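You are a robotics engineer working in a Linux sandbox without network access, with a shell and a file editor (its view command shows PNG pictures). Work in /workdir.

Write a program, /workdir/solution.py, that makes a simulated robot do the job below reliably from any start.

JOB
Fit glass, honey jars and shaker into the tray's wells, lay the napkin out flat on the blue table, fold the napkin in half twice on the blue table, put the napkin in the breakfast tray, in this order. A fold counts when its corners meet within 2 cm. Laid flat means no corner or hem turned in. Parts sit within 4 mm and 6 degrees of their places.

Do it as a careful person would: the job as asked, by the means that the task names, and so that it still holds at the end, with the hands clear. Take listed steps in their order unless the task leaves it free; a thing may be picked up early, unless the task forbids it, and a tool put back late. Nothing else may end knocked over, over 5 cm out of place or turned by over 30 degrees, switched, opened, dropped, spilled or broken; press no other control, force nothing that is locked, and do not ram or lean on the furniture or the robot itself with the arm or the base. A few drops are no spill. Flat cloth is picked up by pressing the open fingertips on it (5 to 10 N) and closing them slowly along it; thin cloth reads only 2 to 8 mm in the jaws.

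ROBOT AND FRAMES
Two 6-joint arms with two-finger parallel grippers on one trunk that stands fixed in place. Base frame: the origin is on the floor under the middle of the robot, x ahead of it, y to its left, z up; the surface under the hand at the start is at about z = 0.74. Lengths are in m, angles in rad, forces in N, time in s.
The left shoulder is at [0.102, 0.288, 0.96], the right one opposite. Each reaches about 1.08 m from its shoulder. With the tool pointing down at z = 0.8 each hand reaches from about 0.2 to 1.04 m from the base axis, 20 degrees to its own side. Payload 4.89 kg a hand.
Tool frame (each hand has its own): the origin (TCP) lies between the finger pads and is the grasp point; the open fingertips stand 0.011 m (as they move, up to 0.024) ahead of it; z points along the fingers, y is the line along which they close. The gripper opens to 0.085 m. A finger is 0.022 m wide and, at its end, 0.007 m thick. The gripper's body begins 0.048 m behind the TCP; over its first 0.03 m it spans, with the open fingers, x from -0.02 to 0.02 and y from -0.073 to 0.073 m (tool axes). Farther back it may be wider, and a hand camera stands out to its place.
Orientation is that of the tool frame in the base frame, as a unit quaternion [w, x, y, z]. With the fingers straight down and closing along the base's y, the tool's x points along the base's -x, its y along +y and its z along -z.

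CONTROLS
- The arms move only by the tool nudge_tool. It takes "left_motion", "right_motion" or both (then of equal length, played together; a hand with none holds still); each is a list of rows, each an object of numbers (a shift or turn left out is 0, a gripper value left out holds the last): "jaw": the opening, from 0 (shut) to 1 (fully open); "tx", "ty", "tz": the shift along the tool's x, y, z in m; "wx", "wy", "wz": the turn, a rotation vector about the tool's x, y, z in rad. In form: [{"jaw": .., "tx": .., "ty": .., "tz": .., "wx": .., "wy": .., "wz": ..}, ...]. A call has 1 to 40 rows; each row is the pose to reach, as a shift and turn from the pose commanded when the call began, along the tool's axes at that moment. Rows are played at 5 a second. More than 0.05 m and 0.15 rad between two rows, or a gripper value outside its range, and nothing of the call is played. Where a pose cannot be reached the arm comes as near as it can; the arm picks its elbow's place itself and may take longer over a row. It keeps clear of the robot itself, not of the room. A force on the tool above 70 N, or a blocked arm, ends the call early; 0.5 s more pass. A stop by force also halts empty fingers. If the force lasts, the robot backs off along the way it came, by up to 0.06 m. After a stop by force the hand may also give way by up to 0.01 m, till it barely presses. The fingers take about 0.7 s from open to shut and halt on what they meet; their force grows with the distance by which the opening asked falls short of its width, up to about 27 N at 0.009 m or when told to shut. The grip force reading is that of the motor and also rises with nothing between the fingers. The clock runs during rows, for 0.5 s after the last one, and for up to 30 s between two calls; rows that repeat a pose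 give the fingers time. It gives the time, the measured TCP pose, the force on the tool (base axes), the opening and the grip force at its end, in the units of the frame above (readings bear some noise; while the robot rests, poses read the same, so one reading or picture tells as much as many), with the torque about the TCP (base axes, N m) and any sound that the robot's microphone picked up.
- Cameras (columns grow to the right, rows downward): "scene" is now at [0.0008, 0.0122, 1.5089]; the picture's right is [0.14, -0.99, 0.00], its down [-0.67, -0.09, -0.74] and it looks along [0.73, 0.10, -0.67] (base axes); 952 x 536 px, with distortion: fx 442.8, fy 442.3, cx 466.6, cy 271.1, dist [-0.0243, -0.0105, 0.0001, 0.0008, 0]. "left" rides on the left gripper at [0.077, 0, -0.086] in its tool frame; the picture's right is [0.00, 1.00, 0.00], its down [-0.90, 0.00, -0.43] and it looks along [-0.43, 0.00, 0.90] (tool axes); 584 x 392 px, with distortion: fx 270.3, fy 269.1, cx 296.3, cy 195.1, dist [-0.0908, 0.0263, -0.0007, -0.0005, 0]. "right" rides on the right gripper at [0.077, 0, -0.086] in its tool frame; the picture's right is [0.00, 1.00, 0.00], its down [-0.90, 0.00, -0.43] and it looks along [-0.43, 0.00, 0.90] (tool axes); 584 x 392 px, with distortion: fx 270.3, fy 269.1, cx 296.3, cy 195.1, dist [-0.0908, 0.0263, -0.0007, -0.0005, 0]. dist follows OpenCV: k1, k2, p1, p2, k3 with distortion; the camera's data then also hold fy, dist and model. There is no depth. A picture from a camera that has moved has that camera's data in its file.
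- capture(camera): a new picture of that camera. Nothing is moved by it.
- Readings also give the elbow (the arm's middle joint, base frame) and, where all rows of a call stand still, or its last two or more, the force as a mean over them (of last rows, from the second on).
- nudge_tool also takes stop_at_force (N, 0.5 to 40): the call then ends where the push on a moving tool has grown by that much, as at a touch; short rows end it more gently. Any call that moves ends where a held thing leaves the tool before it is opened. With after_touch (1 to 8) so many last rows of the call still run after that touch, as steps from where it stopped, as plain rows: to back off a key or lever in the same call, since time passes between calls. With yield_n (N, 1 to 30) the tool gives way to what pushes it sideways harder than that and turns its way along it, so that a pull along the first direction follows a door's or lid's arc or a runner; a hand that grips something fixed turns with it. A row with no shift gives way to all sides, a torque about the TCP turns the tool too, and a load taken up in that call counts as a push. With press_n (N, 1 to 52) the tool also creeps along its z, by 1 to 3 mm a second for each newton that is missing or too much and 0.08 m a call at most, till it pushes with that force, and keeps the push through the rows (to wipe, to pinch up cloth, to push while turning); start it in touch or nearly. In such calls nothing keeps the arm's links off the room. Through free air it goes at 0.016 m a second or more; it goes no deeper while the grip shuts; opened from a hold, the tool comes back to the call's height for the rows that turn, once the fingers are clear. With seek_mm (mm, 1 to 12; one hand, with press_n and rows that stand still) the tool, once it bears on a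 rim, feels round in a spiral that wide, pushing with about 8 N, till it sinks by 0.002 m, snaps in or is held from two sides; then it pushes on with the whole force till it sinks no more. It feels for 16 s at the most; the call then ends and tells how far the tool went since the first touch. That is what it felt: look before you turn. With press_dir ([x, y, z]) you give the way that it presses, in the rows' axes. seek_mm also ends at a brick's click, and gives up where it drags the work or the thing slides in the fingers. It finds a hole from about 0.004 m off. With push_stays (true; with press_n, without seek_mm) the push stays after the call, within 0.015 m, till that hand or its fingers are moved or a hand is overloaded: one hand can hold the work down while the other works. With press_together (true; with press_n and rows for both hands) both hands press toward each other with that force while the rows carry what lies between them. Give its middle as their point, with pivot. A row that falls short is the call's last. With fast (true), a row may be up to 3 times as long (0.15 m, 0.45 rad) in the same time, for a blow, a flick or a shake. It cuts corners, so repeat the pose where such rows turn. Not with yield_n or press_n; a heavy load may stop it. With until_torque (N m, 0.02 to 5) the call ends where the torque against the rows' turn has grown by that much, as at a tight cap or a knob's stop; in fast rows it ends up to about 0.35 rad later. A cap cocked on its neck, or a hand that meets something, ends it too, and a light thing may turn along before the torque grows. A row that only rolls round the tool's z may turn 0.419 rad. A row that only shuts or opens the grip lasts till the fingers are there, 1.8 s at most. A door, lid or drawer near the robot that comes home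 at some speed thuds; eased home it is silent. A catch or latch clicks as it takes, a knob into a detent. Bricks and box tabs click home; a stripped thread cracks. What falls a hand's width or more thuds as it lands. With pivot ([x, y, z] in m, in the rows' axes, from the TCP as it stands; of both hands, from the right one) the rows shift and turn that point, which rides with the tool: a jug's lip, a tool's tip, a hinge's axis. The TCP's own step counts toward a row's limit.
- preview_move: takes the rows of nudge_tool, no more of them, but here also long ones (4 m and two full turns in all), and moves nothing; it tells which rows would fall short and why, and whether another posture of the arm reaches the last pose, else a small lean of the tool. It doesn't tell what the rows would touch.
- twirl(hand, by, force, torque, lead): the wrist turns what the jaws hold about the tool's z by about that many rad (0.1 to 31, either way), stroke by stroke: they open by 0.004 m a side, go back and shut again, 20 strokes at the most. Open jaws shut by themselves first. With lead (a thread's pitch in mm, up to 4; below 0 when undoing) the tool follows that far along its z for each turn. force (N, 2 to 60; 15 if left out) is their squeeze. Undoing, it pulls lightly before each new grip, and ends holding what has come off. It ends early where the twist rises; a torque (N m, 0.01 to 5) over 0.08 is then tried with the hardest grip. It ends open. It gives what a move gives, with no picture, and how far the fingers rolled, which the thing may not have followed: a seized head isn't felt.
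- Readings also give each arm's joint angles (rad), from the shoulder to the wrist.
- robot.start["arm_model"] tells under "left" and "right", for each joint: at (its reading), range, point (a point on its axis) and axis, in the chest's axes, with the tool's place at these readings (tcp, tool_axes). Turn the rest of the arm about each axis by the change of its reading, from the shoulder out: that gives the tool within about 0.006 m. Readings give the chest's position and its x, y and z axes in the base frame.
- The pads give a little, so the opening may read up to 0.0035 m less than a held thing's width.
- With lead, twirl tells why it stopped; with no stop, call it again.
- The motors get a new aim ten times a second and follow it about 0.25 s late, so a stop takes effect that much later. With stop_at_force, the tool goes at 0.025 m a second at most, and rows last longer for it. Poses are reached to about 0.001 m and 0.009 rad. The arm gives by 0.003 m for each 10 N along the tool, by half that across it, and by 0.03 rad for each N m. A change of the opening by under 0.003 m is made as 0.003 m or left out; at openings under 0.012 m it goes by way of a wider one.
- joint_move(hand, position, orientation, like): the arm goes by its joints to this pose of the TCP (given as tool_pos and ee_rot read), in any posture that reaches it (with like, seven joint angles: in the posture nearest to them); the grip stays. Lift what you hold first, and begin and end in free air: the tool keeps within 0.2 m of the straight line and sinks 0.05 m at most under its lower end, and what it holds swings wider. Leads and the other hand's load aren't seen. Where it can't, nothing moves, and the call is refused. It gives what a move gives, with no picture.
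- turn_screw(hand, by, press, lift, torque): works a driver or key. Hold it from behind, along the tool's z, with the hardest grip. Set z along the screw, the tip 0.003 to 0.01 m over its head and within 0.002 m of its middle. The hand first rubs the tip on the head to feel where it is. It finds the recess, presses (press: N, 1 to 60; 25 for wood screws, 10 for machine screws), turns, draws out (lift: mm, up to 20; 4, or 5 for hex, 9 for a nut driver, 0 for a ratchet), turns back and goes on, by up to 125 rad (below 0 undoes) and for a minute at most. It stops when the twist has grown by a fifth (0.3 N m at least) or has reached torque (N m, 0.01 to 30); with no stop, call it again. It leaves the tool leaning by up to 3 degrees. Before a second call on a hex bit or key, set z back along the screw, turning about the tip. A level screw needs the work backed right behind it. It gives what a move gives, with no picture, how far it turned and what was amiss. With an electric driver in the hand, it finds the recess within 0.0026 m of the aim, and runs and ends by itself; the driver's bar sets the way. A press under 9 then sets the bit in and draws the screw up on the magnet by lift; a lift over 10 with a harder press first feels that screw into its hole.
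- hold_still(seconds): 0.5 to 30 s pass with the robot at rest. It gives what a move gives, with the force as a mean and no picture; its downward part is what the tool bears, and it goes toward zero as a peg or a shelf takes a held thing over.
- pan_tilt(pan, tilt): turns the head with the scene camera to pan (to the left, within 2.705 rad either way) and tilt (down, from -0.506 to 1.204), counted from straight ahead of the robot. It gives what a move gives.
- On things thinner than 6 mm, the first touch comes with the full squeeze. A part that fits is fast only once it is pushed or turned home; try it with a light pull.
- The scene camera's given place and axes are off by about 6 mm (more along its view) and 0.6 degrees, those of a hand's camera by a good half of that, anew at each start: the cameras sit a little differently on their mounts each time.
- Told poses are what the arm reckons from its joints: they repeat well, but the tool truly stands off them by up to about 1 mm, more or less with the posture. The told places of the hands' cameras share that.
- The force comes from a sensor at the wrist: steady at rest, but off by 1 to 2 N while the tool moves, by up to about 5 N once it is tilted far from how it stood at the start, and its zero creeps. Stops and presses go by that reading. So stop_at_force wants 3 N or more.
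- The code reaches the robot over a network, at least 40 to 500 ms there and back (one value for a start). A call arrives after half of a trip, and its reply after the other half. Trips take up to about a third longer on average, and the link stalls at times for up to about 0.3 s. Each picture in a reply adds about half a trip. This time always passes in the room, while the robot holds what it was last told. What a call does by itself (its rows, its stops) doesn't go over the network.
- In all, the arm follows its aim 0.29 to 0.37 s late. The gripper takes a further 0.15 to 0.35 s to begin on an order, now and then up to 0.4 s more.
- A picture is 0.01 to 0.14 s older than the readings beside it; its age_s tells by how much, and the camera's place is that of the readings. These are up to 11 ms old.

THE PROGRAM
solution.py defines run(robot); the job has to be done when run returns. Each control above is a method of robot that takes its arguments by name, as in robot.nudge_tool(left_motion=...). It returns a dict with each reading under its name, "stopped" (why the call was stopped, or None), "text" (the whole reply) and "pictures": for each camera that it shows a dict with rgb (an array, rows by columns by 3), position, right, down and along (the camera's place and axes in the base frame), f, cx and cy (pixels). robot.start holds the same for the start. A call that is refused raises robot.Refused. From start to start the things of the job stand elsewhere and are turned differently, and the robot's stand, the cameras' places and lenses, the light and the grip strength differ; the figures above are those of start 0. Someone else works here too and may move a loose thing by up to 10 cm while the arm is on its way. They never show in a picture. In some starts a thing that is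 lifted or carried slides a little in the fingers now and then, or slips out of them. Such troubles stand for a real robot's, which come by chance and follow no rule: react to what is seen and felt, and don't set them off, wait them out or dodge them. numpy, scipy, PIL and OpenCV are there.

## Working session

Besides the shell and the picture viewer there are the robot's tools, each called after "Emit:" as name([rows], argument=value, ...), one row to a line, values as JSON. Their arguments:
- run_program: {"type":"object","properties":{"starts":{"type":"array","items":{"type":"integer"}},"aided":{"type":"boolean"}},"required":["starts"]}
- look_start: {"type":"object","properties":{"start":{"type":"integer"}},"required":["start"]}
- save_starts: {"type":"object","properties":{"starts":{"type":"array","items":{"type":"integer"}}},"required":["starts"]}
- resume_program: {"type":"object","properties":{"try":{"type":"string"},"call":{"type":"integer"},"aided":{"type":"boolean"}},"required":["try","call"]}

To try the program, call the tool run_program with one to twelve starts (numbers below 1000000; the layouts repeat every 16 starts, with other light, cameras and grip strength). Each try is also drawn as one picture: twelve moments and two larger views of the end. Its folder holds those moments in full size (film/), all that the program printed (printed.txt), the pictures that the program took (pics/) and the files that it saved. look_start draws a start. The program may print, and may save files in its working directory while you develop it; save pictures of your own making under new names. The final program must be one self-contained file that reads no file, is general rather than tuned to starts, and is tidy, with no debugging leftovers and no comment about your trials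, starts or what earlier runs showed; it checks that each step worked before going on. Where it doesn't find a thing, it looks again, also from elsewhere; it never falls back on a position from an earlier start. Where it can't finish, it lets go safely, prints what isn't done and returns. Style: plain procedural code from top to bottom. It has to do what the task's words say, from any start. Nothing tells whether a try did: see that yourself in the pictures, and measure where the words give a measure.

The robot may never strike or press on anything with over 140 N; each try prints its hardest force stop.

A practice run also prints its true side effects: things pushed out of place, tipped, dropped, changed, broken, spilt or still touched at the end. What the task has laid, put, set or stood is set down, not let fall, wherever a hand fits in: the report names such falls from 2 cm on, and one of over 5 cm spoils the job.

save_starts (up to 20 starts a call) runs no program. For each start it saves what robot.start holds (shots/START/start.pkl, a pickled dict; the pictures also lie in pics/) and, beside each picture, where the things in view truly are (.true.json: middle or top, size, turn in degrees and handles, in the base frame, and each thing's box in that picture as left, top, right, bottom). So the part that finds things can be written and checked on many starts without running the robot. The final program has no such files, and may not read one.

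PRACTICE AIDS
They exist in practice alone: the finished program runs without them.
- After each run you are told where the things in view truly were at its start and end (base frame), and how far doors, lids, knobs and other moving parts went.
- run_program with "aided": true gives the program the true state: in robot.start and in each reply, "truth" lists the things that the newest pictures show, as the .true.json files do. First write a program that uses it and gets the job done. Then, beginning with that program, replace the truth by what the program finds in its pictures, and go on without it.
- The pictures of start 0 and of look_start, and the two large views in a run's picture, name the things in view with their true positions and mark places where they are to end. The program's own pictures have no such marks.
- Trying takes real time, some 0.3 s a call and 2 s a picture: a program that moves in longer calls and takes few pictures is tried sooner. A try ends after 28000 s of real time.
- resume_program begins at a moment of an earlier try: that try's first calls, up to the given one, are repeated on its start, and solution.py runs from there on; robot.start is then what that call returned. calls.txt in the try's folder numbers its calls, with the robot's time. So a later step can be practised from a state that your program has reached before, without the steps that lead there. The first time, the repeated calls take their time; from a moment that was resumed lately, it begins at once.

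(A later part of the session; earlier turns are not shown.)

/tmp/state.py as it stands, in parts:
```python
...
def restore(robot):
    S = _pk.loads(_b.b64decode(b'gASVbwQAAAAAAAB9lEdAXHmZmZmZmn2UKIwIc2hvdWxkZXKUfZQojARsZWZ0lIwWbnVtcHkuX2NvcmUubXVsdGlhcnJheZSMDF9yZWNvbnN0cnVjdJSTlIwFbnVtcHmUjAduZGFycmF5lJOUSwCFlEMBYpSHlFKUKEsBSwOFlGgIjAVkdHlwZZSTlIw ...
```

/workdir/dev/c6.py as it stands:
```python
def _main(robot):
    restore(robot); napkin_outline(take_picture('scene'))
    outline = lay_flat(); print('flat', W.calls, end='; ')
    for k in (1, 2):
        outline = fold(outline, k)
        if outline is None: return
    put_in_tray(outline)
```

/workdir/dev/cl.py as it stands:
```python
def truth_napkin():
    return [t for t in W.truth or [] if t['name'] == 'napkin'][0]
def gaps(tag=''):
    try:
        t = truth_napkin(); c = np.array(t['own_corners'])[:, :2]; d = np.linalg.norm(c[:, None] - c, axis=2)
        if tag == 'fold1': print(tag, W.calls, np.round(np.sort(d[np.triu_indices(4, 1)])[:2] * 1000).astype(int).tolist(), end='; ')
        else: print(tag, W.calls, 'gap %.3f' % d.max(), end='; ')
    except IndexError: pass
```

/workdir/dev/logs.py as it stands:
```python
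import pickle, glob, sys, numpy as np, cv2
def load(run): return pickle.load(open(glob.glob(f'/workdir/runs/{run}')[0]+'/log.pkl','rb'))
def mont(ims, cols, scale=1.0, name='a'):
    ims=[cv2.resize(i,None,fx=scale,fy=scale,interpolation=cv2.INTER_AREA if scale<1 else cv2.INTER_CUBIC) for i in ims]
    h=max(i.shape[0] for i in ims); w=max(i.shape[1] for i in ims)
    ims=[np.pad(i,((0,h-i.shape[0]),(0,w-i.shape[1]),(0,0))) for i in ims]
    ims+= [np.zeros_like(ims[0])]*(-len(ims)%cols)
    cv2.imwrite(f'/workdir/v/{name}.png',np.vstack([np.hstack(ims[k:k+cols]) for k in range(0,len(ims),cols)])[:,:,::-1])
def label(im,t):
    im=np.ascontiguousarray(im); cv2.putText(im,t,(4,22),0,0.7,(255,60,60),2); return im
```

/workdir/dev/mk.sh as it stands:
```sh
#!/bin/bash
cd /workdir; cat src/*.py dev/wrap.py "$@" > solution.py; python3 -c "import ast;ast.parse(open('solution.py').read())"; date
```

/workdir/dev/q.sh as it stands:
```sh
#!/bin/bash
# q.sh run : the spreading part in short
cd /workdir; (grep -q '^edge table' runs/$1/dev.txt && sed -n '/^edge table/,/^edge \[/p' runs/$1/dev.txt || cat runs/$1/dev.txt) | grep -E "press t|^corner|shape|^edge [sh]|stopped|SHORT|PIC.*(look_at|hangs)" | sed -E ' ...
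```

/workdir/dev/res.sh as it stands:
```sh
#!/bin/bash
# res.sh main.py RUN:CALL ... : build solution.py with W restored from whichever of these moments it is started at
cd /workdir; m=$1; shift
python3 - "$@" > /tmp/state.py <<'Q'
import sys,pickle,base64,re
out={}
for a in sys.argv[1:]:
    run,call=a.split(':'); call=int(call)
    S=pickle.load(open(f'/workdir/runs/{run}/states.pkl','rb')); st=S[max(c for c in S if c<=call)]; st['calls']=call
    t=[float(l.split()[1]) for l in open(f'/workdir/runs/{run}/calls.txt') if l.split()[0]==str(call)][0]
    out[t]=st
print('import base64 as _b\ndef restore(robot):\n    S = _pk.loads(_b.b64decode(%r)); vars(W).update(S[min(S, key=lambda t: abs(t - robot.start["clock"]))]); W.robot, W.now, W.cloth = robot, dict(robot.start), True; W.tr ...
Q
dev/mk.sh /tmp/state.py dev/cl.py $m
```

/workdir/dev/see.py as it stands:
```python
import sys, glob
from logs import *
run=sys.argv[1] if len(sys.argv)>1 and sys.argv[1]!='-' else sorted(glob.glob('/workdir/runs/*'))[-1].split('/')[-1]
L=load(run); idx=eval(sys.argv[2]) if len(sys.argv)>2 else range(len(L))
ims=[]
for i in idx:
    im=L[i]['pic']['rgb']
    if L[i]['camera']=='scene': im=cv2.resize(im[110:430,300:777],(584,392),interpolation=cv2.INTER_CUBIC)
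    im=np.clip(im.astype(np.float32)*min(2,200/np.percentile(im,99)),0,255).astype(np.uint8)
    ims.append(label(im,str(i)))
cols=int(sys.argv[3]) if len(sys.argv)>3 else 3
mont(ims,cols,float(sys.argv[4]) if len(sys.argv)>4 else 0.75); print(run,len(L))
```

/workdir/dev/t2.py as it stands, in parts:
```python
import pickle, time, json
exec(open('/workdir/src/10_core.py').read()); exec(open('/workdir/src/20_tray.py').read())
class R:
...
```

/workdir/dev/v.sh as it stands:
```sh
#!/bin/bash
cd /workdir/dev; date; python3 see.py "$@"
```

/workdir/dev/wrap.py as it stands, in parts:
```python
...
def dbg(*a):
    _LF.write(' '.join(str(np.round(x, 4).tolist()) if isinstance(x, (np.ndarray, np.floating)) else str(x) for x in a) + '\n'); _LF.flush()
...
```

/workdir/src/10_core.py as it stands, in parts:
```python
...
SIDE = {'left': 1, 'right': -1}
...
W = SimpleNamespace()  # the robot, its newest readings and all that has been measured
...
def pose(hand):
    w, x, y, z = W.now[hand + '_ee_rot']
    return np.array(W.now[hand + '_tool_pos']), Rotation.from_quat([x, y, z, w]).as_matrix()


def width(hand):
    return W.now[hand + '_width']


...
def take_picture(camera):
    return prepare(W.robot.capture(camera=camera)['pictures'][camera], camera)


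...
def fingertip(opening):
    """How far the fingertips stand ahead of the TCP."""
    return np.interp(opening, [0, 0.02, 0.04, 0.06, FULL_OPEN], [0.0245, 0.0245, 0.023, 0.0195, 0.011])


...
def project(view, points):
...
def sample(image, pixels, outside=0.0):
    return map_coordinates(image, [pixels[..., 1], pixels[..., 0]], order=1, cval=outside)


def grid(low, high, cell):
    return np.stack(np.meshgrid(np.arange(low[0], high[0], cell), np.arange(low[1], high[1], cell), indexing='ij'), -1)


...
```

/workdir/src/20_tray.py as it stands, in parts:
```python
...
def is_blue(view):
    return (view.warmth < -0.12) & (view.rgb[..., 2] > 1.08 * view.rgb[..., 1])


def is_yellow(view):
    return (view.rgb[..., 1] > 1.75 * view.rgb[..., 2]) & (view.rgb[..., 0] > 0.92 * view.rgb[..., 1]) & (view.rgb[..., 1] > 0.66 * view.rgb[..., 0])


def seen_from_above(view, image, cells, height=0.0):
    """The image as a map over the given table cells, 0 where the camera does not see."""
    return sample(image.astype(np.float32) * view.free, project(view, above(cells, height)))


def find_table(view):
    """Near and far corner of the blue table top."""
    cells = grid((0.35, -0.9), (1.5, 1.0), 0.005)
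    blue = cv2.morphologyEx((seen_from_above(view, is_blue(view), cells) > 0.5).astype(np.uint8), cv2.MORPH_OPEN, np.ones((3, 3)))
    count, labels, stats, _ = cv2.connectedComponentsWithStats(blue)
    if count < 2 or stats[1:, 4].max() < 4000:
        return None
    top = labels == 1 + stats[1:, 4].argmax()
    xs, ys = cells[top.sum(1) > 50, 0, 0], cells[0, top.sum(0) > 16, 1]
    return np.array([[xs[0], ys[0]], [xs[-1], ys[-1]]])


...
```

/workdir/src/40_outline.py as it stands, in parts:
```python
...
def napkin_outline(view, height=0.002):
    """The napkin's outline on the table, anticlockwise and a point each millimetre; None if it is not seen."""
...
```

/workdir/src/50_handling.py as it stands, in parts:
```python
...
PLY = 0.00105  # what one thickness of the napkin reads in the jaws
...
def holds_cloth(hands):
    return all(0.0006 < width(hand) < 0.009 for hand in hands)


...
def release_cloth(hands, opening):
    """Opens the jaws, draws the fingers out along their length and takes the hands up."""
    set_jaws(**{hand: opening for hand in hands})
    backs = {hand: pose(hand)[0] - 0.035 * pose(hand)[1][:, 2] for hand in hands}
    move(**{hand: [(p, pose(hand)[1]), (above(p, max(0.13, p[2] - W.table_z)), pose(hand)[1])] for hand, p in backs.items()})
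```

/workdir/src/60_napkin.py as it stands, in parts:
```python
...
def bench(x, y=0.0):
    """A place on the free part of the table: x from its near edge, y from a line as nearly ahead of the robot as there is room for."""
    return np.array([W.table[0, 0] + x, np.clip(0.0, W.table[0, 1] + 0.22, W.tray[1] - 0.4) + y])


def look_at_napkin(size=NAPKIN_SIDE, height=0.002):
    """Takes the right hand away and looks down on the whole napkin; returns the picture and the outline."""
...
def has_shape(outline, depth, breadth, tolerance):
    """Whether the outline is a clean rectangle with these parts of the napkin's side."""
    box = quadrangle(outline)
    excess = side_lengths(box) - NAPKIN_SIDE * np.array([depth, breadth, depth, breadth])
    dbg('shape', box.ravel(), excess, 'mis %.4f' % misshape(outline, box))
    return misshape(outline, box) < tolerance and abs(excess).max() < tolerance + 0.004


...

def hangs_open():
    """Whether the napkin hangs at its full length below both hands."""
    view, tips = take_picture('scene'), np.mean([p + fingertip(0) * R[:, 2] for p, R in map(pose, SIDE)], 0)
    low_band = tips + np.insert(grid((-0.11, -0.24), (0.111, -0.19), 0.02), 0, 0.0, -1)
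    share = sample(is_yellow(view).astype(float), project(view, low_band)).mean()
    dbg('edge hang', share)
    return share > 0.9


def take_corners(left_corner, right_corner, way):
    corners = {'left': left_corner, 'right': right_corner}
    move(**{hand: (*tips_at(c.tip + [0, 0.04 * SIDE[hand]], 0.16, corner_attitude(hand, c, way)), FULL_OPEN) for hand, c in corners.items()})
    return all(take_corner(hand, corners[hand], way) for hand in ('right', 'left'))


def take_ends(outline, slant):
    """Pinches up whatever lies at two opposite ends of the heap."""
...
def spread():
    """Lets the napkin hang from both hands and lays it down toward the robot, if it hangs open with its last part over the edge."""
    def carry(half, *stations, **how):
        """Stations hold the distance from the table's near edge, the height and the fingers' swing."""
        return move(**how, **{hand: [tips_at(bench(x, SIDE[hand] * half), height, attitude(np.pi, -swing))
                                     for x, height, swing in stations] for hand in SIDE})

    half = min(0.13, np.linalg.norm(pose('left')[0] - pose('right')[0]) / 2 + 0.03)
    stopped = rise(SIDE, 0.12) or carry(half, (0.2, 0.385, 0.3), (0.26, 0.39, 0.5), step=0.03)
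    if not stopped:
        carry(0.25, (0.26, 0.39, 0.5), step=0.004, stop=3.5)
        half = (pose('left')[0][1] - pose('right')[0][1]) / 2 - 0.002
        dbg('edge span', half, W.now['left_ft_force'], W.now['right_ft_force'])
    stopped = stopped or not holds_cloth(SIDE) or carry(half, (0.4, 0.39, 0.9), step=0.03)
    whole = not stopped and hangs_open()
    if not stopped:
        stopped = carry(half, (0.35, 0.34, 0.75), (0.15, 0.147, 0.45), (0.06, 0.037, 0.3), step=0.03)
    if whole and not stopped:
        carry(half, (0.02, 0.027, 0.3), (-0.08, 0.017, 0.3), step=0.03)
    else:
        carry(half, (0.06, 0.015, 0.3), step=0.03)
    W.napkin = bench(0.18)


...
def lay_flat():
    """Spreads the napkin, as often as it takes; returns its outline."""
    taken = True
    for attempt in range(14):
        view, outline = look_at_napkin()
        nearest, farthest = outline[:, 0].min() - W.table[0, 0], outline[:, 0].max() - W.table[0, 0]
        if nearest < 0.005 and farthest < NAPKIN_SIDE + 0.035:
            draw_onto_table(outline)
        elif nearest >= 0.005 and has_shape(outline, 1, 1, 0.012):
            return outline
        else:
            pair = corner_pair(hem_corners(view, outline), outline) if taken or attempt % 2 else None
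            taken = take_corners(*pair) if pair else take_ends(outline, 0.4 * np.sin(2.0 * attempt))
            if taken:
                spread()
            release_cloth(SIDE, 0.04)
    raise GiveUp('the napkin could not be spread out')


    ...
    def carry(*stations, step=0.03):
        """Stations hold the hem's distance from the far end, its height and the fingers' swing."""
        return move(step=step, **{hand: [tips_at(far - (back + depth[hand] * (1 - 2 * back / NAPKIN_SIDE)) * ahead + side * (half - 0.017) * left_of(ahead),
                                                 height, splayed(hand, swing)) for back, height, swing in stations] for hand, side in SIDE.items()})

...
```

```bash
cd /workdir; cat > dev/c9.py <<'E'
def _main(robot):
    restore(robot); W.filled = [0, 1, 2, 3]; napkin_outline(take_picture('scene'))
    view, outline = look_at_napkin()
    if take_ends(outline, 0.3): spread()
    release_cloth(SIDE, 0.04)
    outline = lay_flat(); print('flat', W.calls, end='; ')
E
dev/res.sh dev/c9.py 038_start7:107
```

```text
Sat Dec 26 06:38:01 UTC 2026
```

Emit:
resume_program(try="038_start7", call=107, aided=true)

```text
start 7: the program ran to its end; ended at 210 s after 26 calls; force stops 0; side effects: napkin on the floor; picture: runs/044_start7/film.png
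truly, at the start (base frame, m): breakfast tray middle [0.826, 0.418, 0.755], turned 177.0 degrees; juice glass middle [0.902, 0.219, 0.783], turned -95.0 degrees; honey jar middle [0.783, 0.238, 0.77], turned -75.0 degrees; honey jar middle [0.894, 0.091, 0.77], turned -116.0 degrees; salt shaker middle [0.773, 0.12, 0.773], turned -110.0 degrees; napkin middle [0.823, -0.12, 0.759], its own corners [[0.855, -0.084, 0.74], [0.915, -0.179, 0.743], [0.846, -0.227, 0.741], [0.706, -0.003, 0.742]], 25% lying open; blue table top [0.89, 0.1, 0.74], turned 0.0 degrees; breakfast tray top [0.788, 0.419, 0.746], turned 177.0 degrees
truly, at the end (base frame, m): breakfast tray middle [0.826, 0.418, 0.755], turned 177.0 degrees; juice glass middle [0.942, 0.325, 0.789], turned -89.0 degrees; honey jar middle [0.946, 0.392, 0.776], turned -130.0 degrees; honey jar middle [0.948, 0.453, 0.776], turned -145.0 degrees; salt shaker middle [0.951, 0.509, 0.779], turned -24.0 degrees; napkin middle [0.593, -0.008, 0.007], its own corners [[0.371, 0.098, 0.001], [0.518, -0.16, 0.001], [0.766, -0.083, 0.004], [0.64, 0.187, 0.001]], 60% lying open; blue table top [0.89, 0.1, 0.74], turned 0.0 degrees; breakfast tray top [0.788, 0.419, 0.746], turned 177.0 degrees
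GIVEUP the napkin was not found
```

```bash
cd /workdir; dev/q.sh 044_start7 70
```

```text
[110] PIC 1 left look_at_napkin  .25 top .797  [[.855,-.084,.74],[.915,-.179,.743],[.846,-.227,.741],[.706,-.003,.742]]
[113] 15 press  l .002 
[115] 15 press  r .0061 
edge span .1435 [-.1,-2.5,.1] [1.5,1.8,.1]
[120] PIC 2 scene hangs_open  .14 top 1.166  [[.987,.112,.837],[1.074,-.102,.928],[1.019,-.148,1.131],[1.003,.15,1.124]]
edge hang .9446
[126] PIC 3 left look_at_napkin  .6 top .039  [[.371,.098,.001],[.518,-.16,.001],[.766,-.083,.004],[.64,.187,.001]]
[127] PIC 4 scene look_at_napkin  .6 top .039  [[.371,.098,.001],[.518,-.16,.001],[.766,-.083,.004],[.64,.187,.001]]
[129] PIC 5 left look_at_napkin  .6 top .039  [[.371,.098,.001],[.518,-.16,.001],[.766,-.083,.004],[.64,.187,.001]]
[131] PIC 6 left look_at_napkin  .6 top .039  [[.371,.098,.001],[.518,-.16,.001],[.766,-.083,.004],[.64,.187,.001]]
[133] PIC 7 left look_at_napkin  .6 top .039  [[.371,.098,.001],[.518,-.16,.001],[.766,-.083,.004],[.64,.187,.001]]
```

```bash
cd /workdir; for r in runs/03[678]* runs/04[01]*; do echo -n "${r:5} "; grep -A8 "^edge hang" $r/dev.txt | grep -E "^edge hang|PIC.*look_at" | sed -E 's/.*napkin open//; s/top.*corners//; s/, /,/g; s/0\././g' | tr '\n' ' ' | cut -c1-220; echo; done | grep hang; dev/v.sh 044_start7 "[2]" 1 1; cp v/a.png v/b.png; ls runs/044_start7/film
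```

```text
038_start18 edge hang .0096  .43  [[.654,.147,.741],[.878,.051,.743],[.701,-.148,.747],[.7,.081,.742]] edge hang .0  .41  [[.665,.222,.753],[.852,-.042,.741],[.66,-.272,.745],[.831,-.015,.741]] 
038_start6 edge hang 1.0  .72  [[.863,.198,.741],[.856,-.173,.741],[.595,-.168,.626],[.603,.193,.633]] 
038_start7 edge hang 1.0  .63  [[.954,.161,.741],[.938,-.205,.741],[.644,-.186,.741],[.735,.128,.753]] 
038_start8 edge hang 1.0  .69  [[.865,.19,.741],[.829,-.179,.741],[.595,-.146,.601],[.6,.216,.64]] 
038_start9 edge hang 1.0  .71  [[.863,.193,.741],[.854,-.177,.741],[.594,-.171,.626],[.605,.193,.635]] 
040_start7 edge hang 1.0  .56  [[.593,.168,.571],[.589,-.199,.567],[.795,-.213,.741],[.803,.162,.741]] 
041_start16 edge hang 1.0  .72  [[.863,.192,.742],[.863,-.178,.741],[.606,-.178,.635],[.603,.181,.633]] 
041_start17 edge hang 1.0  .72  [[.861,.193,.744],[.865,-.177,.741],[.607,-.18,.633],[.604,.184,.634]] 
041_start19 edge hang 1.0  .74  [[.868,.192,.741],[.872,-.18,.741],[.6,-.181,.645],[.599,.18,.643]] 
041_start20 edge hang 1.0  .75  [[.868,.203,.741],[.875,-.169,.741],[.601,-.178,.65],[.594,.182,.643]] 
041_start21 edge hang 1.0  .72  [[.863,.191,.741],[.865,-.178,.741],[.61,-.182,.633],[.609,.18,.634]] 
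041_start22 edge hang 1.0  .75  [[.872,.202,.742],[.881,-.17,.741],[.611,-.172,.651],[.603,.181,.648]] 
041_start23 edge hang 1.0  .72  [[.864,.193,.741],[.859,-.177,.741],[.599,-.177,.633],[.598,.189,.635]] 
041_start24 edge hang 1.0  .75  [[.865,.206,.742],[.88,-.167,.741],[.611,-.17,.651],[.594,.181,.64]] 
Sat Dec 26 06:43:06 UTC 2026
044_start7 8
00_151s.png
01_152s.png
02_152s.png
03_168s.png
04_181s.png
05_181s.png
06_190s.png
07_190s.png
08_203s.png
09_203s.png
10_203s.png
11_210s.png
```

View /workdir/runs/044_start7/film.png

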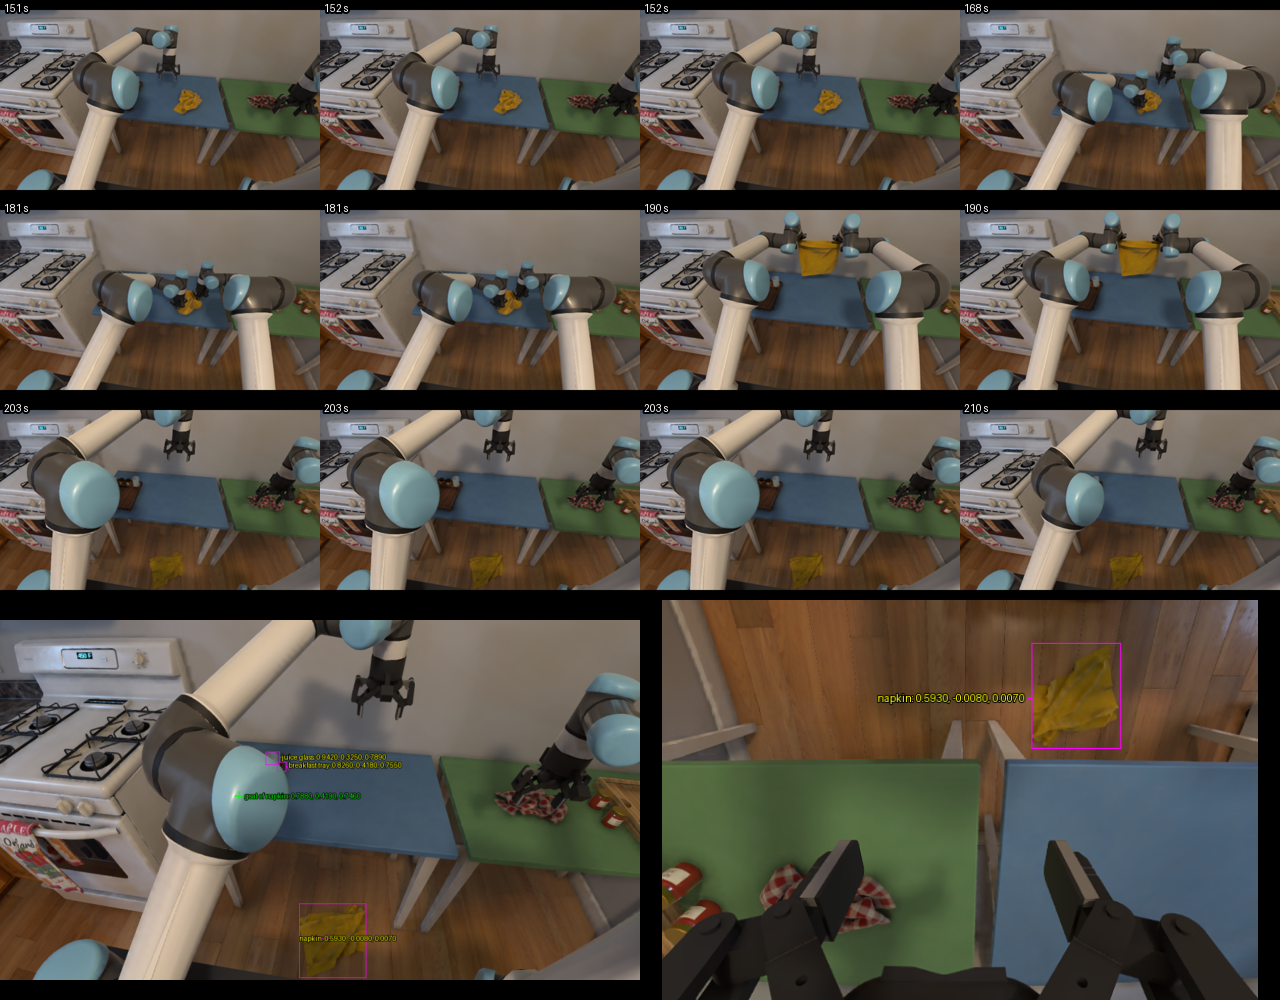

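```bash
cd /workdir; cat > dev/t9.py <<'E'
exec(open('/workdir/dev/off.py').read())
import pickle
for d in sorted(glob.glob('/workdir/runs/03[89]*')+glob.glob('/workdir/runs/04*')):
    L=pickle.load(open(d+'/log.pkl','rb'))
    for i,e in enumerate(L):
        if e['tag'].startswith('hangs_open'):
            view=restore(e); tips = np.mean([p + fingertip(0) * R[:, 2] for p, R in map(pose, SIDE)], 0)
            depth=np.arange(0.1,0.42,0.005); out=[]
            for y in (-0.11,-0.055,0,0.055,0.11):
                yel=sample(is_yellow(view).astype(float), project(view, tips+np.c_[0*depth,y+0*depth,-depth]))>0.5
                out.append(depth[np.flatnonzero(yel)[-1]] if yel.any() else 0)
            print(d[-11:],np.round(out,3),'half %.3f'%((pose('left')[0][1]-pose('right')[0][1])/2), width('left'),width('right'))
E
python3 dev/t9.py
```

```text
038_start18 [0.    0.11  0.185 0.17  0.1  ] half 0.131 0.0027 0.002
038_start18 [0.115 0.18  0.175 0.125 0.   ] half 0.217 0.002 0.002
/038_start6 [0.275 0.28  0.285 0.275 0.275] half 0.155 0.0022 0.0022
/038_start7 [0.3   0.315 0.315 0.315 0.32 ] half 0.159 0.0009 0.0023
/038_start8 [0.285 0.29  0.295 0.295 0.29 ] half 0.158 0.002 0.0017
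/038_start9 [0.27  0.28  0.285 0.28  0.28 ] half 0.158 0.0019 0.0016
/039_start7 [0.29  0.3   0.3   0.29  0.285] half 0.143 0.002 0.002
/040_start7 [0.36  0.355 0.355 0.355 0.345] half 0.151 0.002 0.002
041_start16 [0.3   0.305 0.31  0.3   0.295] half 0.142 0.0019 0.0026
041_start17 [0.28  0.29  0.295 0.285 0.28 ] half 0.142 0.002 0.002
041_start19 [0.28  0.285 0.29  0.285 0.28 ] half 0.142 0.0019 0.0019
041_start20 [0.33  0.33  0.325 0.315 0.3  ] half 0.142 0.0021 0.0023
041_start21 [0.295 0.305 0.31  0.3   0.295] half 0.142 0.0023 0.0021
041_start22 [0.3   0.305 0.305 0.295 0.285] half 0.143 0.0024 0.0019
041_start23 [0.285 0.275 0.27  0.27  0.26 ] half 0.143 0.0021 0.0024
041_start24 [0.315 0.315 0.31  0.305 0.295] half 0.143 0.002 0.002
/044_start7 [0.23  0.245 0.26  0.275 0.245] half 0.144 0.002 0.0041
```

```bash
cd /workdir; python3 - <<'E'
f='src/60_napkin.py'; s=open(f).read()
a=s.index('def hangs_open'); b=s.index('def take_corners')
s=s[:a]+'''def lying_length():
    """How far from the near edge the napkin reaches over the table between the two hands."""
    view, cells = take_picture('scene'), grid(bench(0.1, -0.11), bench(0.5, 0.111), 0.005)
    reach = ((seen_from_above(view, is_yellow(view), cells) > 0.5) * (cells[..., 0] - W.table[0, 0])).max(0)
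    dbg('edge hang', reach[::5])
    return np.quantile(reach, 0.3)


'''+s[b:]
a=s.index('    stopped = stopped or not holds_cloth(SIDE) or carry(half, (0.4'); b=s.index('    W.napkin = bench(0.18)')
s=s[:a]+'''    stopped = stopped or not holds_cloth(SIDE) or carry(half, (0.4, 0.39, 0.9), step=0.03)
    stopped = stopped or carry(half, (0.35, 0.34, 0.75), (0.15, 0.147, 0.45), (0.06, 0.037, 0.3), step=0.03)
    spare = 0.0 if stopped or max(map(width, SIDE)) > 3 * PLY else lying_length() - 0.245
    if spare > 0.11:
        carry(half, (0.02, 0.027, 0.3), (0.06 - min(spare, 0.14), 0.017, 0.3), step=0.03)
    else:
        carry(half, (0.06, 0.015, 0.3), step=0.03)
'''+s[b:]
s=s.replace('''"""Lets the napkin hang from both hands and lays it down toward the robot, if it hangs open with its last part over the edge."""''','''"""Lets the napkin hang from both hands and lays it down toward the robot.

    If it lies at its full length, the pinched hem is let go beyond the table's edge, where it falls open.
    """''')
open(f,'w').write(s)
E
grep -h "PIC 4 \|PIC 5 " runs/041_start16/dev.txt | cut -c1-60; python3 - <<'E'
import pickle,glob,numpy as np
print([np.round(list(pickle.load(open(d+'/states.pkl','rb')).values())[12]['table'][:,0],3).tolist() for d in sorted(glob.glob('/workdir/runs/03[78]*')+glob.glob('/workdir/runs/041*'))])
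E
sed -i 's/(look_at|hangs)/(look_at|hangs|lying_len)/' dev/q.sh; dev/res.sh dev/c9.py 038_start7:107
```

```text
[7] PIC 4 scene balance_colours<get_ready<do_the_job break [
[8] PIC 5 scene get_ready<do_the_job break [0.878, 0.423] z 
[[0.585, 1.19], [0.585, 1.34], [0.575, 1.175], [0.58, 1.185], [0.585, 1.185], [0.59, 1.185], [0.58, 1.185], [0.585, 1.18], [0.59, 1.19], [0.595, 1.2], [0.58, 1.19], [0.575, 1.175], [0.58, 1.185], [0.59, 1.195], [0.59, 1.19], [0.565, 1.16], [0.585, 1.495], [0.58, 1.185], [0.59, 1.215], [0.59, 1.205]]
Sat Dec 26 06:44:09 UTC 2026
```

Emit:
resume_program(try="038_start7", call=107, aided=true)

```text
start 7: the program ran to its end; ended at 218 s after 24 calls; force stops 0; side effects: none; picture: runs/045_start7/film.png
truly, at the start (base frame, m): breakfast tray middle [0.826, 0.418, 0.755], turned 177.0 degrees; juice glass middle [0.902, 0.219, 0.783], turned -95.0 degrees; honey jar middle [0.783, 0.238, 0.77], turned -75.0 degrees; honey jar middle [0.894, 0.091, 0.77], turned -116.0 degrees; salt shaker middle [0.773, 0.12, 0.773], turned -110.0 degrees; napkin middle [0.823, -0.12, 0.759], its own corners [[0.855, -0.084, 0.74], [0.915, -0.179, 0.743], [0.846, -0.227, 0.741], [0.706, -0.003, 0.742]], 25% lying open; blue table top [0.89, 0.1, 0.74], turned 0.0 degrees; breakfast tray top [0.788, 0.419, 0.746], turned 177.0 degrees
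truly, at the end (base frame, m): breakfast tray middle [0.826, 0.418, 0.755], turned 177.0 degrees; juice glass middle [0.942, 0.325, 0.789], turned -89.0 degrees; honey jar middle [0.946, 0.392, 0.776], turned -130.0 degrees; honey jar middle [0.948, 0.453, 0.776], turned -145.0 degrees; salt shaker middle [0.951, 0.509, 0.779], turned -24.0 degrees; napkin middle [0.811, 0.0, 0.741], its own corners [[0.948, 0.168, 0.741], [0.992, -0.186, 0.741], [0.621, -0.174, 0.741], [0.643, 0.19, 0.744]], 95% lying open; blue table top [0.89, 0.1, 0.74], turned 0.0 degrees; breakfast tray top [0.788, 0.419, 0.746], turned 177.0 degrees
flat 131;
```

```bash
cd /workdir; dev/q.sh 045_start7 70
```

```text
[110] PIC 1 left look_at_napkin  .25 top .797  [[.855,-.084,.74],[.915,-.179,.743],[.846,-.227,.741],[.706,-.003,.742]]
[113] 15 press  l .002 
[115] 15 press  r .0041 
edge span .138 [-.6,-4.3,.3] [2.0,2.4,.1]
[121] PIC 2 scene lying_length  .79 top .8  [[.869,.192,.741],[.953,-.159,.741],[.649,-.168,.753],[.657,.142,.767]]
edge hang [.355,.355,.35,.35,.345,.35,.34,.335,.335]
[126] PIC 3 left look_at_napkin  .84 top .765  [[.869,.192,.741],[.951,-.16,.741],[.586,-.182,.737],[.637,.171,.741]]
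[128] 13 press  l .0299 r .0304 
[131] PIC 4 left look_at_napkin  .95 top .76  [[.948,.168,.741],[.992,-.186,.741],[.621,-.174,.741],[.643,.19,.744]]
shape [-.0038,-.0084,-.0123,-.0018] mis .0112
```

```bash
cd /workdir; python3 - <<'E'
import pickle,glob,numpy as np
print([np.round(list(pickle.load(open(d+'/states.pkl','rb')).values())[12]['table'][:,1],3).tolist() for d in sorted(glob.glob('/workdir/runs/03[78]*')+glob.glob('/workdir/runs/041*'))])
from PIL import Image
a=pickle.load(open('/workdir/runs/045_start7/log.pkl','rb')); b=pickle.load(open('/workdir/runs/041_start22/log.pkl','rb'))
im=Image.new('RGB',(1168,392+536)); im.paste(Image.fromarray(a[4]['pic']['rgb']),(0,0)); im.paste(Image.fromarray(a[3]['pic']['rgb']),(584,0)); im.paste(Image.fromarray(b[5]['pic']['rgb']),(0,392)); im.save('v/a.png')
E
for r in runs/03[678]* runs/04[01]*; do echo -n "${r:5} "; grep -B1 "^shape" $r/dev.txt | grep -A1 "lay_flat" | grep -A1 -E "open (0.9|1.0)" | sed -E 's/.*napkin open//; s/corners.*//; s/, /,/g; s/0\././g; s/shape \[[^]]*\]//' | tr '\n' ' ' | cut -c1-220; echo; done | grep mis
```

```text
[[-0.37, 0.58], [-0.38, 0.58], [-0.385, 0.57], [-0.375, 0.575], [-0.375, 0.585], [-0.37, 0.58], [-0.375, 0.575], [-0.37, 0.57], [-0.38, 0.57], [-0.385, 0.575], [-0.385, 0.565], [-0.385, 0.555], [-0.375, 0.58], [-0.375, 0.58], [-0.37, 0.58], [-0.375, 0.57], [-0.375, 0.595], [-0.37, 0.585], [-0.375, 0.595], [-0.38, 0.58]]
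036_start10  .98 top .746   [.0011,-.0067,.0025,.001] mis .0030 
036_start11  .99 top .746   [-.0013,-.0076,.0004,.0014] mis .0023 
036_start3  .99 top .747   [-.0159,-.0055,.0076,-.0002] mis .0094 
037_start1  1.0 top .748   [-.0021,-.0049,.0016,.0013] mis .0031 
037_start12  1.0 top .746   [-.0024,-.0078,.0025,.0021] mis .0034 
037_start14  .99 top .746   [.001,-.007,.0016,.0017] mis .0027 
037_start4  .98 top .747   [.0007,-.0105,.0026,.002] mis .0029 
037_start5  .99 top .745   [-.0013,-.0095,.0026,.0042] mis .0031 
038_start6  .98 top .746   [-.0021,-.007,.002,.0009] mis .0032 
038_start8  1.0 top .746   [.0005,-.0069,.0019,.0029] mis .0026 
038_start9  1.0 top .745   [.001,-.0051,.0014,.0016] mis .0025 
040_start7  1.0 top .745   [.0015,-.0036,.0022,-.0003] mis .0037 
041_start16  1.0 top .746   [-.0027,-.0037,.0012,.0031] mis .0034 
041_start17  .99 top .745   [-.0033,-.004,-.0001,.0043] mis .0023 
041_start19  .99 top .746   [.0021,-.0067,.0022,.0002] mis .0029 
041_start20  .99 top .747   [.0004,-.0069,.0012,.0006] mis .0028 
041_start21  .99 top .746   [.0012,-.0063,.0021,.0017] mis .0040 
041_start22  1.0 top .748   [.001,-.0044,.0004,-.0004] mis .0038 
041_start23  .99 top .746   [-.0004,-.0093,.0013,.002] mis .0027 
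041_start24  .99 top .748   [.0027,-.0036,.0018,.0021] mis .0039 
```

View /workdir/v/a.png

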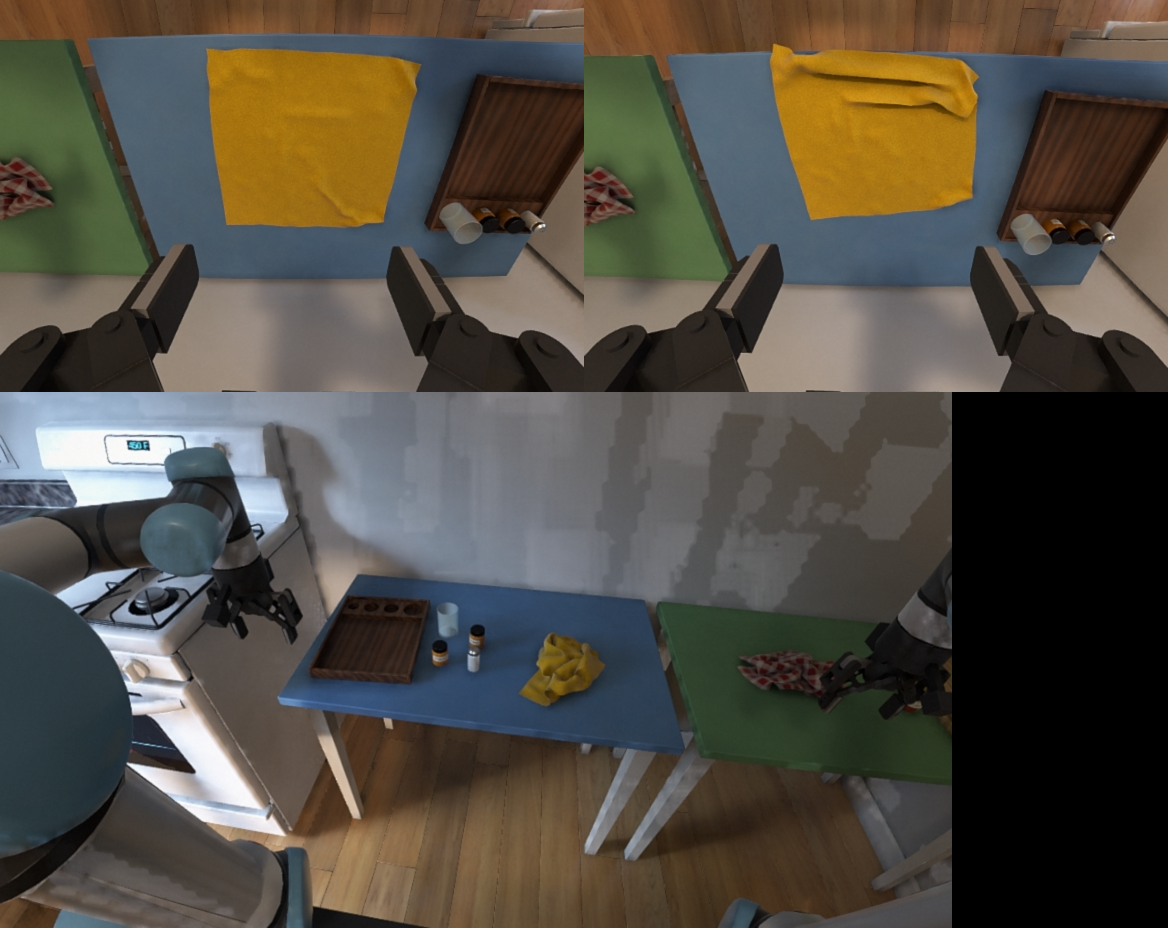

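```bash
cd /workdir; python3 - <<'E'
f='src/60_napkin.py'; s=open(f).read()
s=s.replace("abs(excess).max() < tolerance + 0.004","abs(excess).max() < max(0.014, tolerance + 0.004)")
s=s.replace("has_shape(outline, 1, 1, 0.012)","has_shape(outline, 1, 1, 0.007 if attempt < 9 else 0.011)")
open(f,'w').write(s)
f='src/20_tray.py'; s=open(f).read()
s=s.replace("seen_from_above(view, is_blue(view), cells) > 0.5).astype","seen_from_above(view, is_blue(view) & (view.warmth < -0.22), cells) > 0.5).astype")
open(f,'w').write(s)
E
cat > dev/t9.py <<'E'
exec(open('/workdir/dev/off.py').read())
import pickle
out=[]
for d in sorted(glob.glob('/workdir/runs/03[5-8]*')+glob.glob('/workdir/runs/041*')):
    L=pickle.load(open(d+'/log.pkl','rb'))
    for e in L[:7]:
        if e['tag'].startswith('get_ready'): out.append(find_table(restore(e)).ravel())
o=np.array(out); print(len(o),o.min(0),o.max(0))
E
python3 dev/t9.py; dev/res.sh dev/c6.py 045_start7:131
```

```text
28 [ 0.57  -0.385  1.15   0.55 ] [ 0.595 -0.365  1.2    0.59 ]
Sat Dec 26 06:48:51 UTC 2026
```

Emit:
resume_program(try="045_start7", call=24, aided=true)

```text
start 7: the program ran to its end; ended at 422 s after 173 calls; force stops 0; side effects: none; picture: runs/046_start7/film.png
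truly, at the start (base frame, m): breakfast tray middle [0.826, 0.418, 0.755], turned 177.0 degrees; juice glass middle [0.902, 0.219, 0.783], turned -95.0 degrees; honey jar middle [0.783, 0.238, 0.77], turned -75.0 degrees; honey jar middle [0.894, 0.091, 0.77], turned -116.0 degrees; salt shaker middle [0.773, 0.12, 0.773], turned -110.0 degrees; napkin middle [0.823, -0.12, 0.759], its own corners [[0.855, -0.084, 0.74], [0.915, -0.179, 0.743], [0.846, -0.227, 0.741], [0.706, -0.003, 0.742]], 25% lying open; blue table top [0.89, 0.1, 0.74], turned 0.0 degrees; breakfast tray top [0.788, 0.419, 0.746], turned 177.0 degrees
truly, at the end (base frame, m): breakfast tray middle [0.826, 0.418, 0.755], turned 177.0 degrees; juice glass middle [0.939, 0.232, 0.783], turned -43.0 degrees; honey jar middle [0.783, 0.238, 0.77], turned -75.0 degrees; honey jar middle [0.994, 0.101, 0.76], turned -114.0 degrees; salt shaker middle [0.788, 0.2, 0.755], turned -63.0 degrees; napkin middle [0.761, 0.031, 0.744], its own corners [[0.827, -0.084, 0.742], [0.876, -0.021, 0.742], [0.88, -0.021, 0.741], [0.827, -0.08, 0.744]], 30% lying open; blue table top [0.89, 0.1, 0.74], turned 0.0 degrees; breakfast tray top [0.788, 0.419, 0.746], turned 177.0 degrees
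flat 251; fold1 280 [4, 5]; fold2 304 gap 0.082;
```

```bash
cd /workdir; tail -2 runs/045_start7/calls.txt; dev/q.sh 046_start7 70
```

```text
130 217.5 s nudge_tool
131 217.7 s capture
[134] PIC 1 left look_at_napkin  .25 top .797  [[.855,-.084,.74],[.915,-.179,.743],[.846,-.227,.741],[.706,-.003,.742]]
shape [-.1262,-.1687,-.097,-.2963] mis .0260
 [((4.0),[.71,-.0],[.84,-.22],1),((5.8),[.71,-.0],[.94,-.08],-1),((6.1),[.71,-.0],[.84,-.22],-1)]
corner right [.8437,-.2233] [([.845,-.227],[.45,.89],[.028,.069],(1.2)),([.913,-.178],[-.08,1.0],[.028,.039],(4.8))]
[139] 12 press  r .0 
corner right [.864,-.2839] [([.862,-.281],[.3,.95],[.07,.07],(1.1))]
[144] 15 press  r .0029 
corner left [.7071,-.0029] [([.664,-.032],[-.09,-1.0],[.07,.07],(1.3))]
[148] 15 press  l .002 
edge span .1422 [.1,-1.9,-.1] [1.3,2.0,.3]
[154] PIC 5 scene lying_length  .67 top .81  [[.888,.155,.741],[.942,-.17,.741],[.644,-.153,.761],[.648,.148,.759]]
edge hang [.355,.355,.355,.355,.355,.36,.385,.4,.405]
[159] PIC 6 left look_at_napkin  .7 top .815  [[.838,.14,.741],[.896,-.178,.741],[.604,-.187,.665],[.603,.18,.672]]
[161] 14 press  l .0299 r .0304 
[164] PIC 7 left look_at_napkin  .86 top .816  [[.896,.196,.741],[.992,-.144,.741],[.619,-.187,.741],[.619,.184,.742]]
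[166] 10 press  l .0299 r .0307 
[169] PIC 8 left look_at_napkin  .87 top .781  [[.957,.194,.742],[1.0,-.159,.741],[.627,-.173,.741],[.654,.201,.741]]
shape [.0007,-.0465,-.0287,-.0218] mis .0262
 [((1.8),[.66,.2],[.63,-.17],1),((1.9),[.96,.19],[1.0,-.16],-1),((4.3),[.96,.19],[.66,.2],1)]
corner right [.6277,-.1697] [([.627,-.172],[1.0,.0],[.061,.07],(1.6))]
[174] 15 press  r .0023 
corner left [.6559,.2026] [([.63,.186],[-.11,-.99],[.07,.07],(1.4))]
[178] 15 press  l .0043 
[179] 3 press  l .0441 
corner left [.6304,.1859] [([.629,.185],[-.1,-.99],[.07,.07],(1.2))]
[184] 8 press  l .0 
corner left [.625,.1873] [([.627,.187],[-.11,-.99],[.07,.07],(1.3))]
[189] 15 press  l .002 
edge span .1418 [-.3,-1.8,.5] [1.0,1.4,.4]
[195] PIC 13 scene lying_length  .77 top .795  [[.959,.19,.744],[.933,-.177,.741],[.644,-.151,.76],[.647,.146,.76]]
edge hang [.35,.355,.36,.36,.365,.365,.365,.37,.485]
[200] PIC 14 left look_at_napkin  .77 top .772  [[.876,.197,.744],[.893,-.175,.741],[.599,-.177,.664],[.6,.184,.666]]
[202] 15 press  l .0304 r .0307 
[205] PIC 15 left look_at_napkin  .94 top .772  [[.985,.18,.743],[.992,-.184,.741],[.616,-.193,.741],[.629,.181,.741]]
shape [.0065,-.0196,-.0164,-.013] mis .0217
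 [((1.4),[.63,.18],[.62,-.19],1),((1.5),[.99,.18],[.99,-.18],-1),((8.0),[.63,.18],[.62,-.19],-1)]
corner right [.616,-.1919] [([.616,-.194],[1.0,.02],[.07,.07],(1.4))]
[210] 15 press  r .0029 
corner left [.6316,.1826] [([.617,.164],[.04,-1.0],[.048,.07],(1.6))]
[214] 9 press  l .0 
corner left [.625,.1873] [([.618,.164],[.06,-1.0],[.055,.07],(1.8))]
[219] 15 press  l .0061 
[220] 3 press  l .0441 
corner left [.6179,.1639] [([.617,.163],[.07,-1.0],[.048,.068],(1.2))]
[225] 9 press  l .0 
corner left [.625,.1873] [([.618,.166],[.05,-1.0],[.057,.07],(2.1))]
[230] 15 press  l .002 
edge span .1419 [-.2,-2.2,.3] [1.6,2.2,-.2]
[236] PIC 21 scene lying_length  .77 top .792  [[1.003,.156,.741],[.924,-.175,.741],[.645,-.148,.758],[.647,.146,.759]]
edge hang [.365,.375,.385,.395,.405,.42,.435,.445,.485]
[241] PIC 22 left look_at_napkin  .7 top .772  [[.844,.207,.744],[.867,-.166,.741],[.606,-.173,.633],[.601,.188,.633]]
[243] 17 press  l .0299 r .0299 stopped in row 12 (left hand): the held thing left the tool; the commanded pose is now the me
[246] PIC 23 left look_at_napkin  .82 top .772  [[.864,.195,.741],[.927,-.162,.741],[.589,-.215,.698],[.598,.146,.652]]
[248] 14 press  l .0304 r .0299 
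[251] PIC 24 left look_at_napkin  .97 top .78  [[.965,.192,.742],[.993,-.174,.741],[.616,-.196,.741],[.611,.18,.741]]
shape [.0045,-.0085,-.0111,.0003] mis .0060
[253] 10 press  l .0609 r .0609 
[256] PIC 25 left look_at_napkin  .96 top .778  [[.944,.184,.744],[.954,-.185,.741],[.578,-.189,.732],[.586,.187,.735]]
[258] 8 press  l .0603 r .0609 
[261] PIC 26 left look_at_napkin  .94 top .781  [[.937,.186,.743],[.949,-.184,.741],[.579,-.189,.722],[.581,.186,.73]]
[280] PIC 33 left look_at_napkin  .51 top .757  [[.816,.179,.741],[.832,-.189,.741],[.829,-.192,.742],[.811,.178,.752]]
shape [.0026,.0006,-.0053,.0041] mis .0038
[282] 25 press  l .0615 r .0609 
[285] PIC 34 left look_at_napkin  .48 top .758  [[.947,-.078,.742],[.579,-.098,.727],[.577,-.095,.725],[.946,-.075,.743]]
[304] PIC 41 left look_at_napkin  .3 top .759  [[.827,-.084,.742],[.876,-.021,.742],[.88,-.021,.741],[.827,-.08,.744]]
shape [.0257,.0202,-.0077,.0305] mis .0251
```

Emit:
resume_program(try="045_start7", call=131, aided=true)

```text
start 7: the program ran to its end; ended at 791 s after 228 calls; force stops 1, the hardest at 70 N; side effects: none; picture: runs/047_start7/film.png
truly, at the start (base frame, m): breakfast tray middle [0.826, 0.418, 0.755], turned 177.0 degrees; juice glass middle [0.902, 0.219, 0.783], turned -95.0 degrees; honey jar middle [0.783, 0.238, 0.77], turned -75.0 degrees; honey jar middle [0.894, 0.091, 0.77], turned -116.0 degrees; salt shaker middle [0.773, 0.12, 0.773], turned -110.0 degrees; napkin middle [0.823, -0.12, 0.759], its own corners [[0.855, -0.084, 0.74], [0.915, -0.179, 0.743], [0.846, -0.227, 0.741], [0.706, -0.003, 0.742]], 25% lying open; blue table top [0.89, 0.1, 0.74], turned 0.0 degrees; breakfast tray top [0.788, 0.419, 0.746], turned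 177.0 degrees
truly, at the end (base frame, m): breakfast tray middle [0.826, 0.418, 0.755], turned 177.0 degrees; juice glass middle [0.942, 0.325, 0.789], turned -89.0 degrees; honey jar middle [0.946, 0.392, 0.776], turned -130.0 degrees; honey jar middle [0.948, 0.453, 0.776], turned -145.0 degrees; salt shaker middle [0.951, 0.509, 0.779], turned -24.0 degrees; napkin middle [0.806, 0.004, 0.743], its own corners [[0.602, 0.115, 0.741], [0.966, 0.108, 0.741], [0.995, -0.165, 0.743], [0.752, -0.171, 0.742]], 74% lying open; blue table top [0.89, 0.1, 0.74], turned 0.0 degrees; breakfast tray top [0.788, 0.419, 0.746], turned 177.0 degrees
GIVEUP the napkin could not be spread out
```

```bash
cd /workdir; dev/q.sh 047_start7 30
```

```text
[134] PIC 1 left look_at_napkin  .95 top .76  [[.948,.168,.741],[.992,-.186,.741],[.621,-.174,.741],[.643,.19,.744]]
shape [-.0037,-.0084,-.0127,-.002] mis .0116
 [((1.4),[.64,.19],[.62,-.17],1),((2.0),[.98,.18],[.99,-.18],-1),((7.8),[.64,.19],[.62,-.17],-1)]
corner right [.6218,-.1684] [([.621,-.172],[.99,-.16],[.062,.042],(1.2))]
[139] 10 press  r .0 
corner right [.625,-.2065] [([.627,-.206],[1.0,-.01],[.07,.061],(1.4))]
[144] 15 press  r .0023 
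corner left [.6447,.192] [([.614,.147],[-.11,-.99],[.057,.04],(1.7))]
[148] 15 press  l .0023 
edge span .142 [-.2,-1.9,.2] [1.3,2.1,.4]
[154] PIC 5 scene lying_length  .73 top .794  [[.907,.189,.741],[.937,-.175,.741],[.648,-.148,.76],[.648,.15,.758]]
edge hang [.345,.35,.345,.345,.345,.35,.345,.345,.345]
[159] PIC 6 left look_at_napkin  .79 top .759  [[.907,.189,.741],[.937,-.175,.741],[.627,-.178,.741],[.64,.183,.742]]
shape [-.0664,-.0004,-.0678,-.0038] mis .0134
 [((1.4),[.92,.2],[.93,-.17],-1),((1.7),[.64,.18],[.63,-.18],1),((3.6),[.63,-.18],[.93,-.17],1)]
corner right [.9343,-.1722] [([.934,-.175],[-.05,1.0],[.07,.07],(1.2))]
[164] 15 press  r .0023 
corner left [.9242,.1957] [([.939,.183],[-1.0,-.02],[.07,.07],(1.3))]
[168] 15 press  l .002 
edge span .1417 [-.3,-2.5,.6] [1.3,2.2,-.3]
[174] PIC 9 scene lying_length  .8 top .794  [[.672,.148,.763],[.671,-.147,.767],[.915,-.188,.741],[.922,.184,.741]]
edge hang [.335,.335,.335,.335,.335,.335,.335,.335,.335]
[179] PIC 10 left look_at_napkin  .82 top .757  [[.672,.18,.742],[.672,-.176,.742],[.915,-.188,.741],[.922,.184,.741]]
shape [-.0634,-.0018,-.062,.0009] mis .0065
 [((1.7),[.61,.19],[.62,-.18],1),((3.9),[.92,.18],[.91,-.19],-1),((4.8),[.92,.18],[.61,.19],1)]
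corner right [.6169,-.1846] [([.622,-.185],[.98,.18],[.07,.041],(3.4))]
[184] 11 press  r .0 
corner right [.625,-.2342] [([.621,-.234],[.97,.22],[.07,.04],(2.8))]
[189] 11 press  r .0 
corner right [.625,-.2852] [([.621,-.285],[.98,.21],[.07,.064],(2.1))]
```

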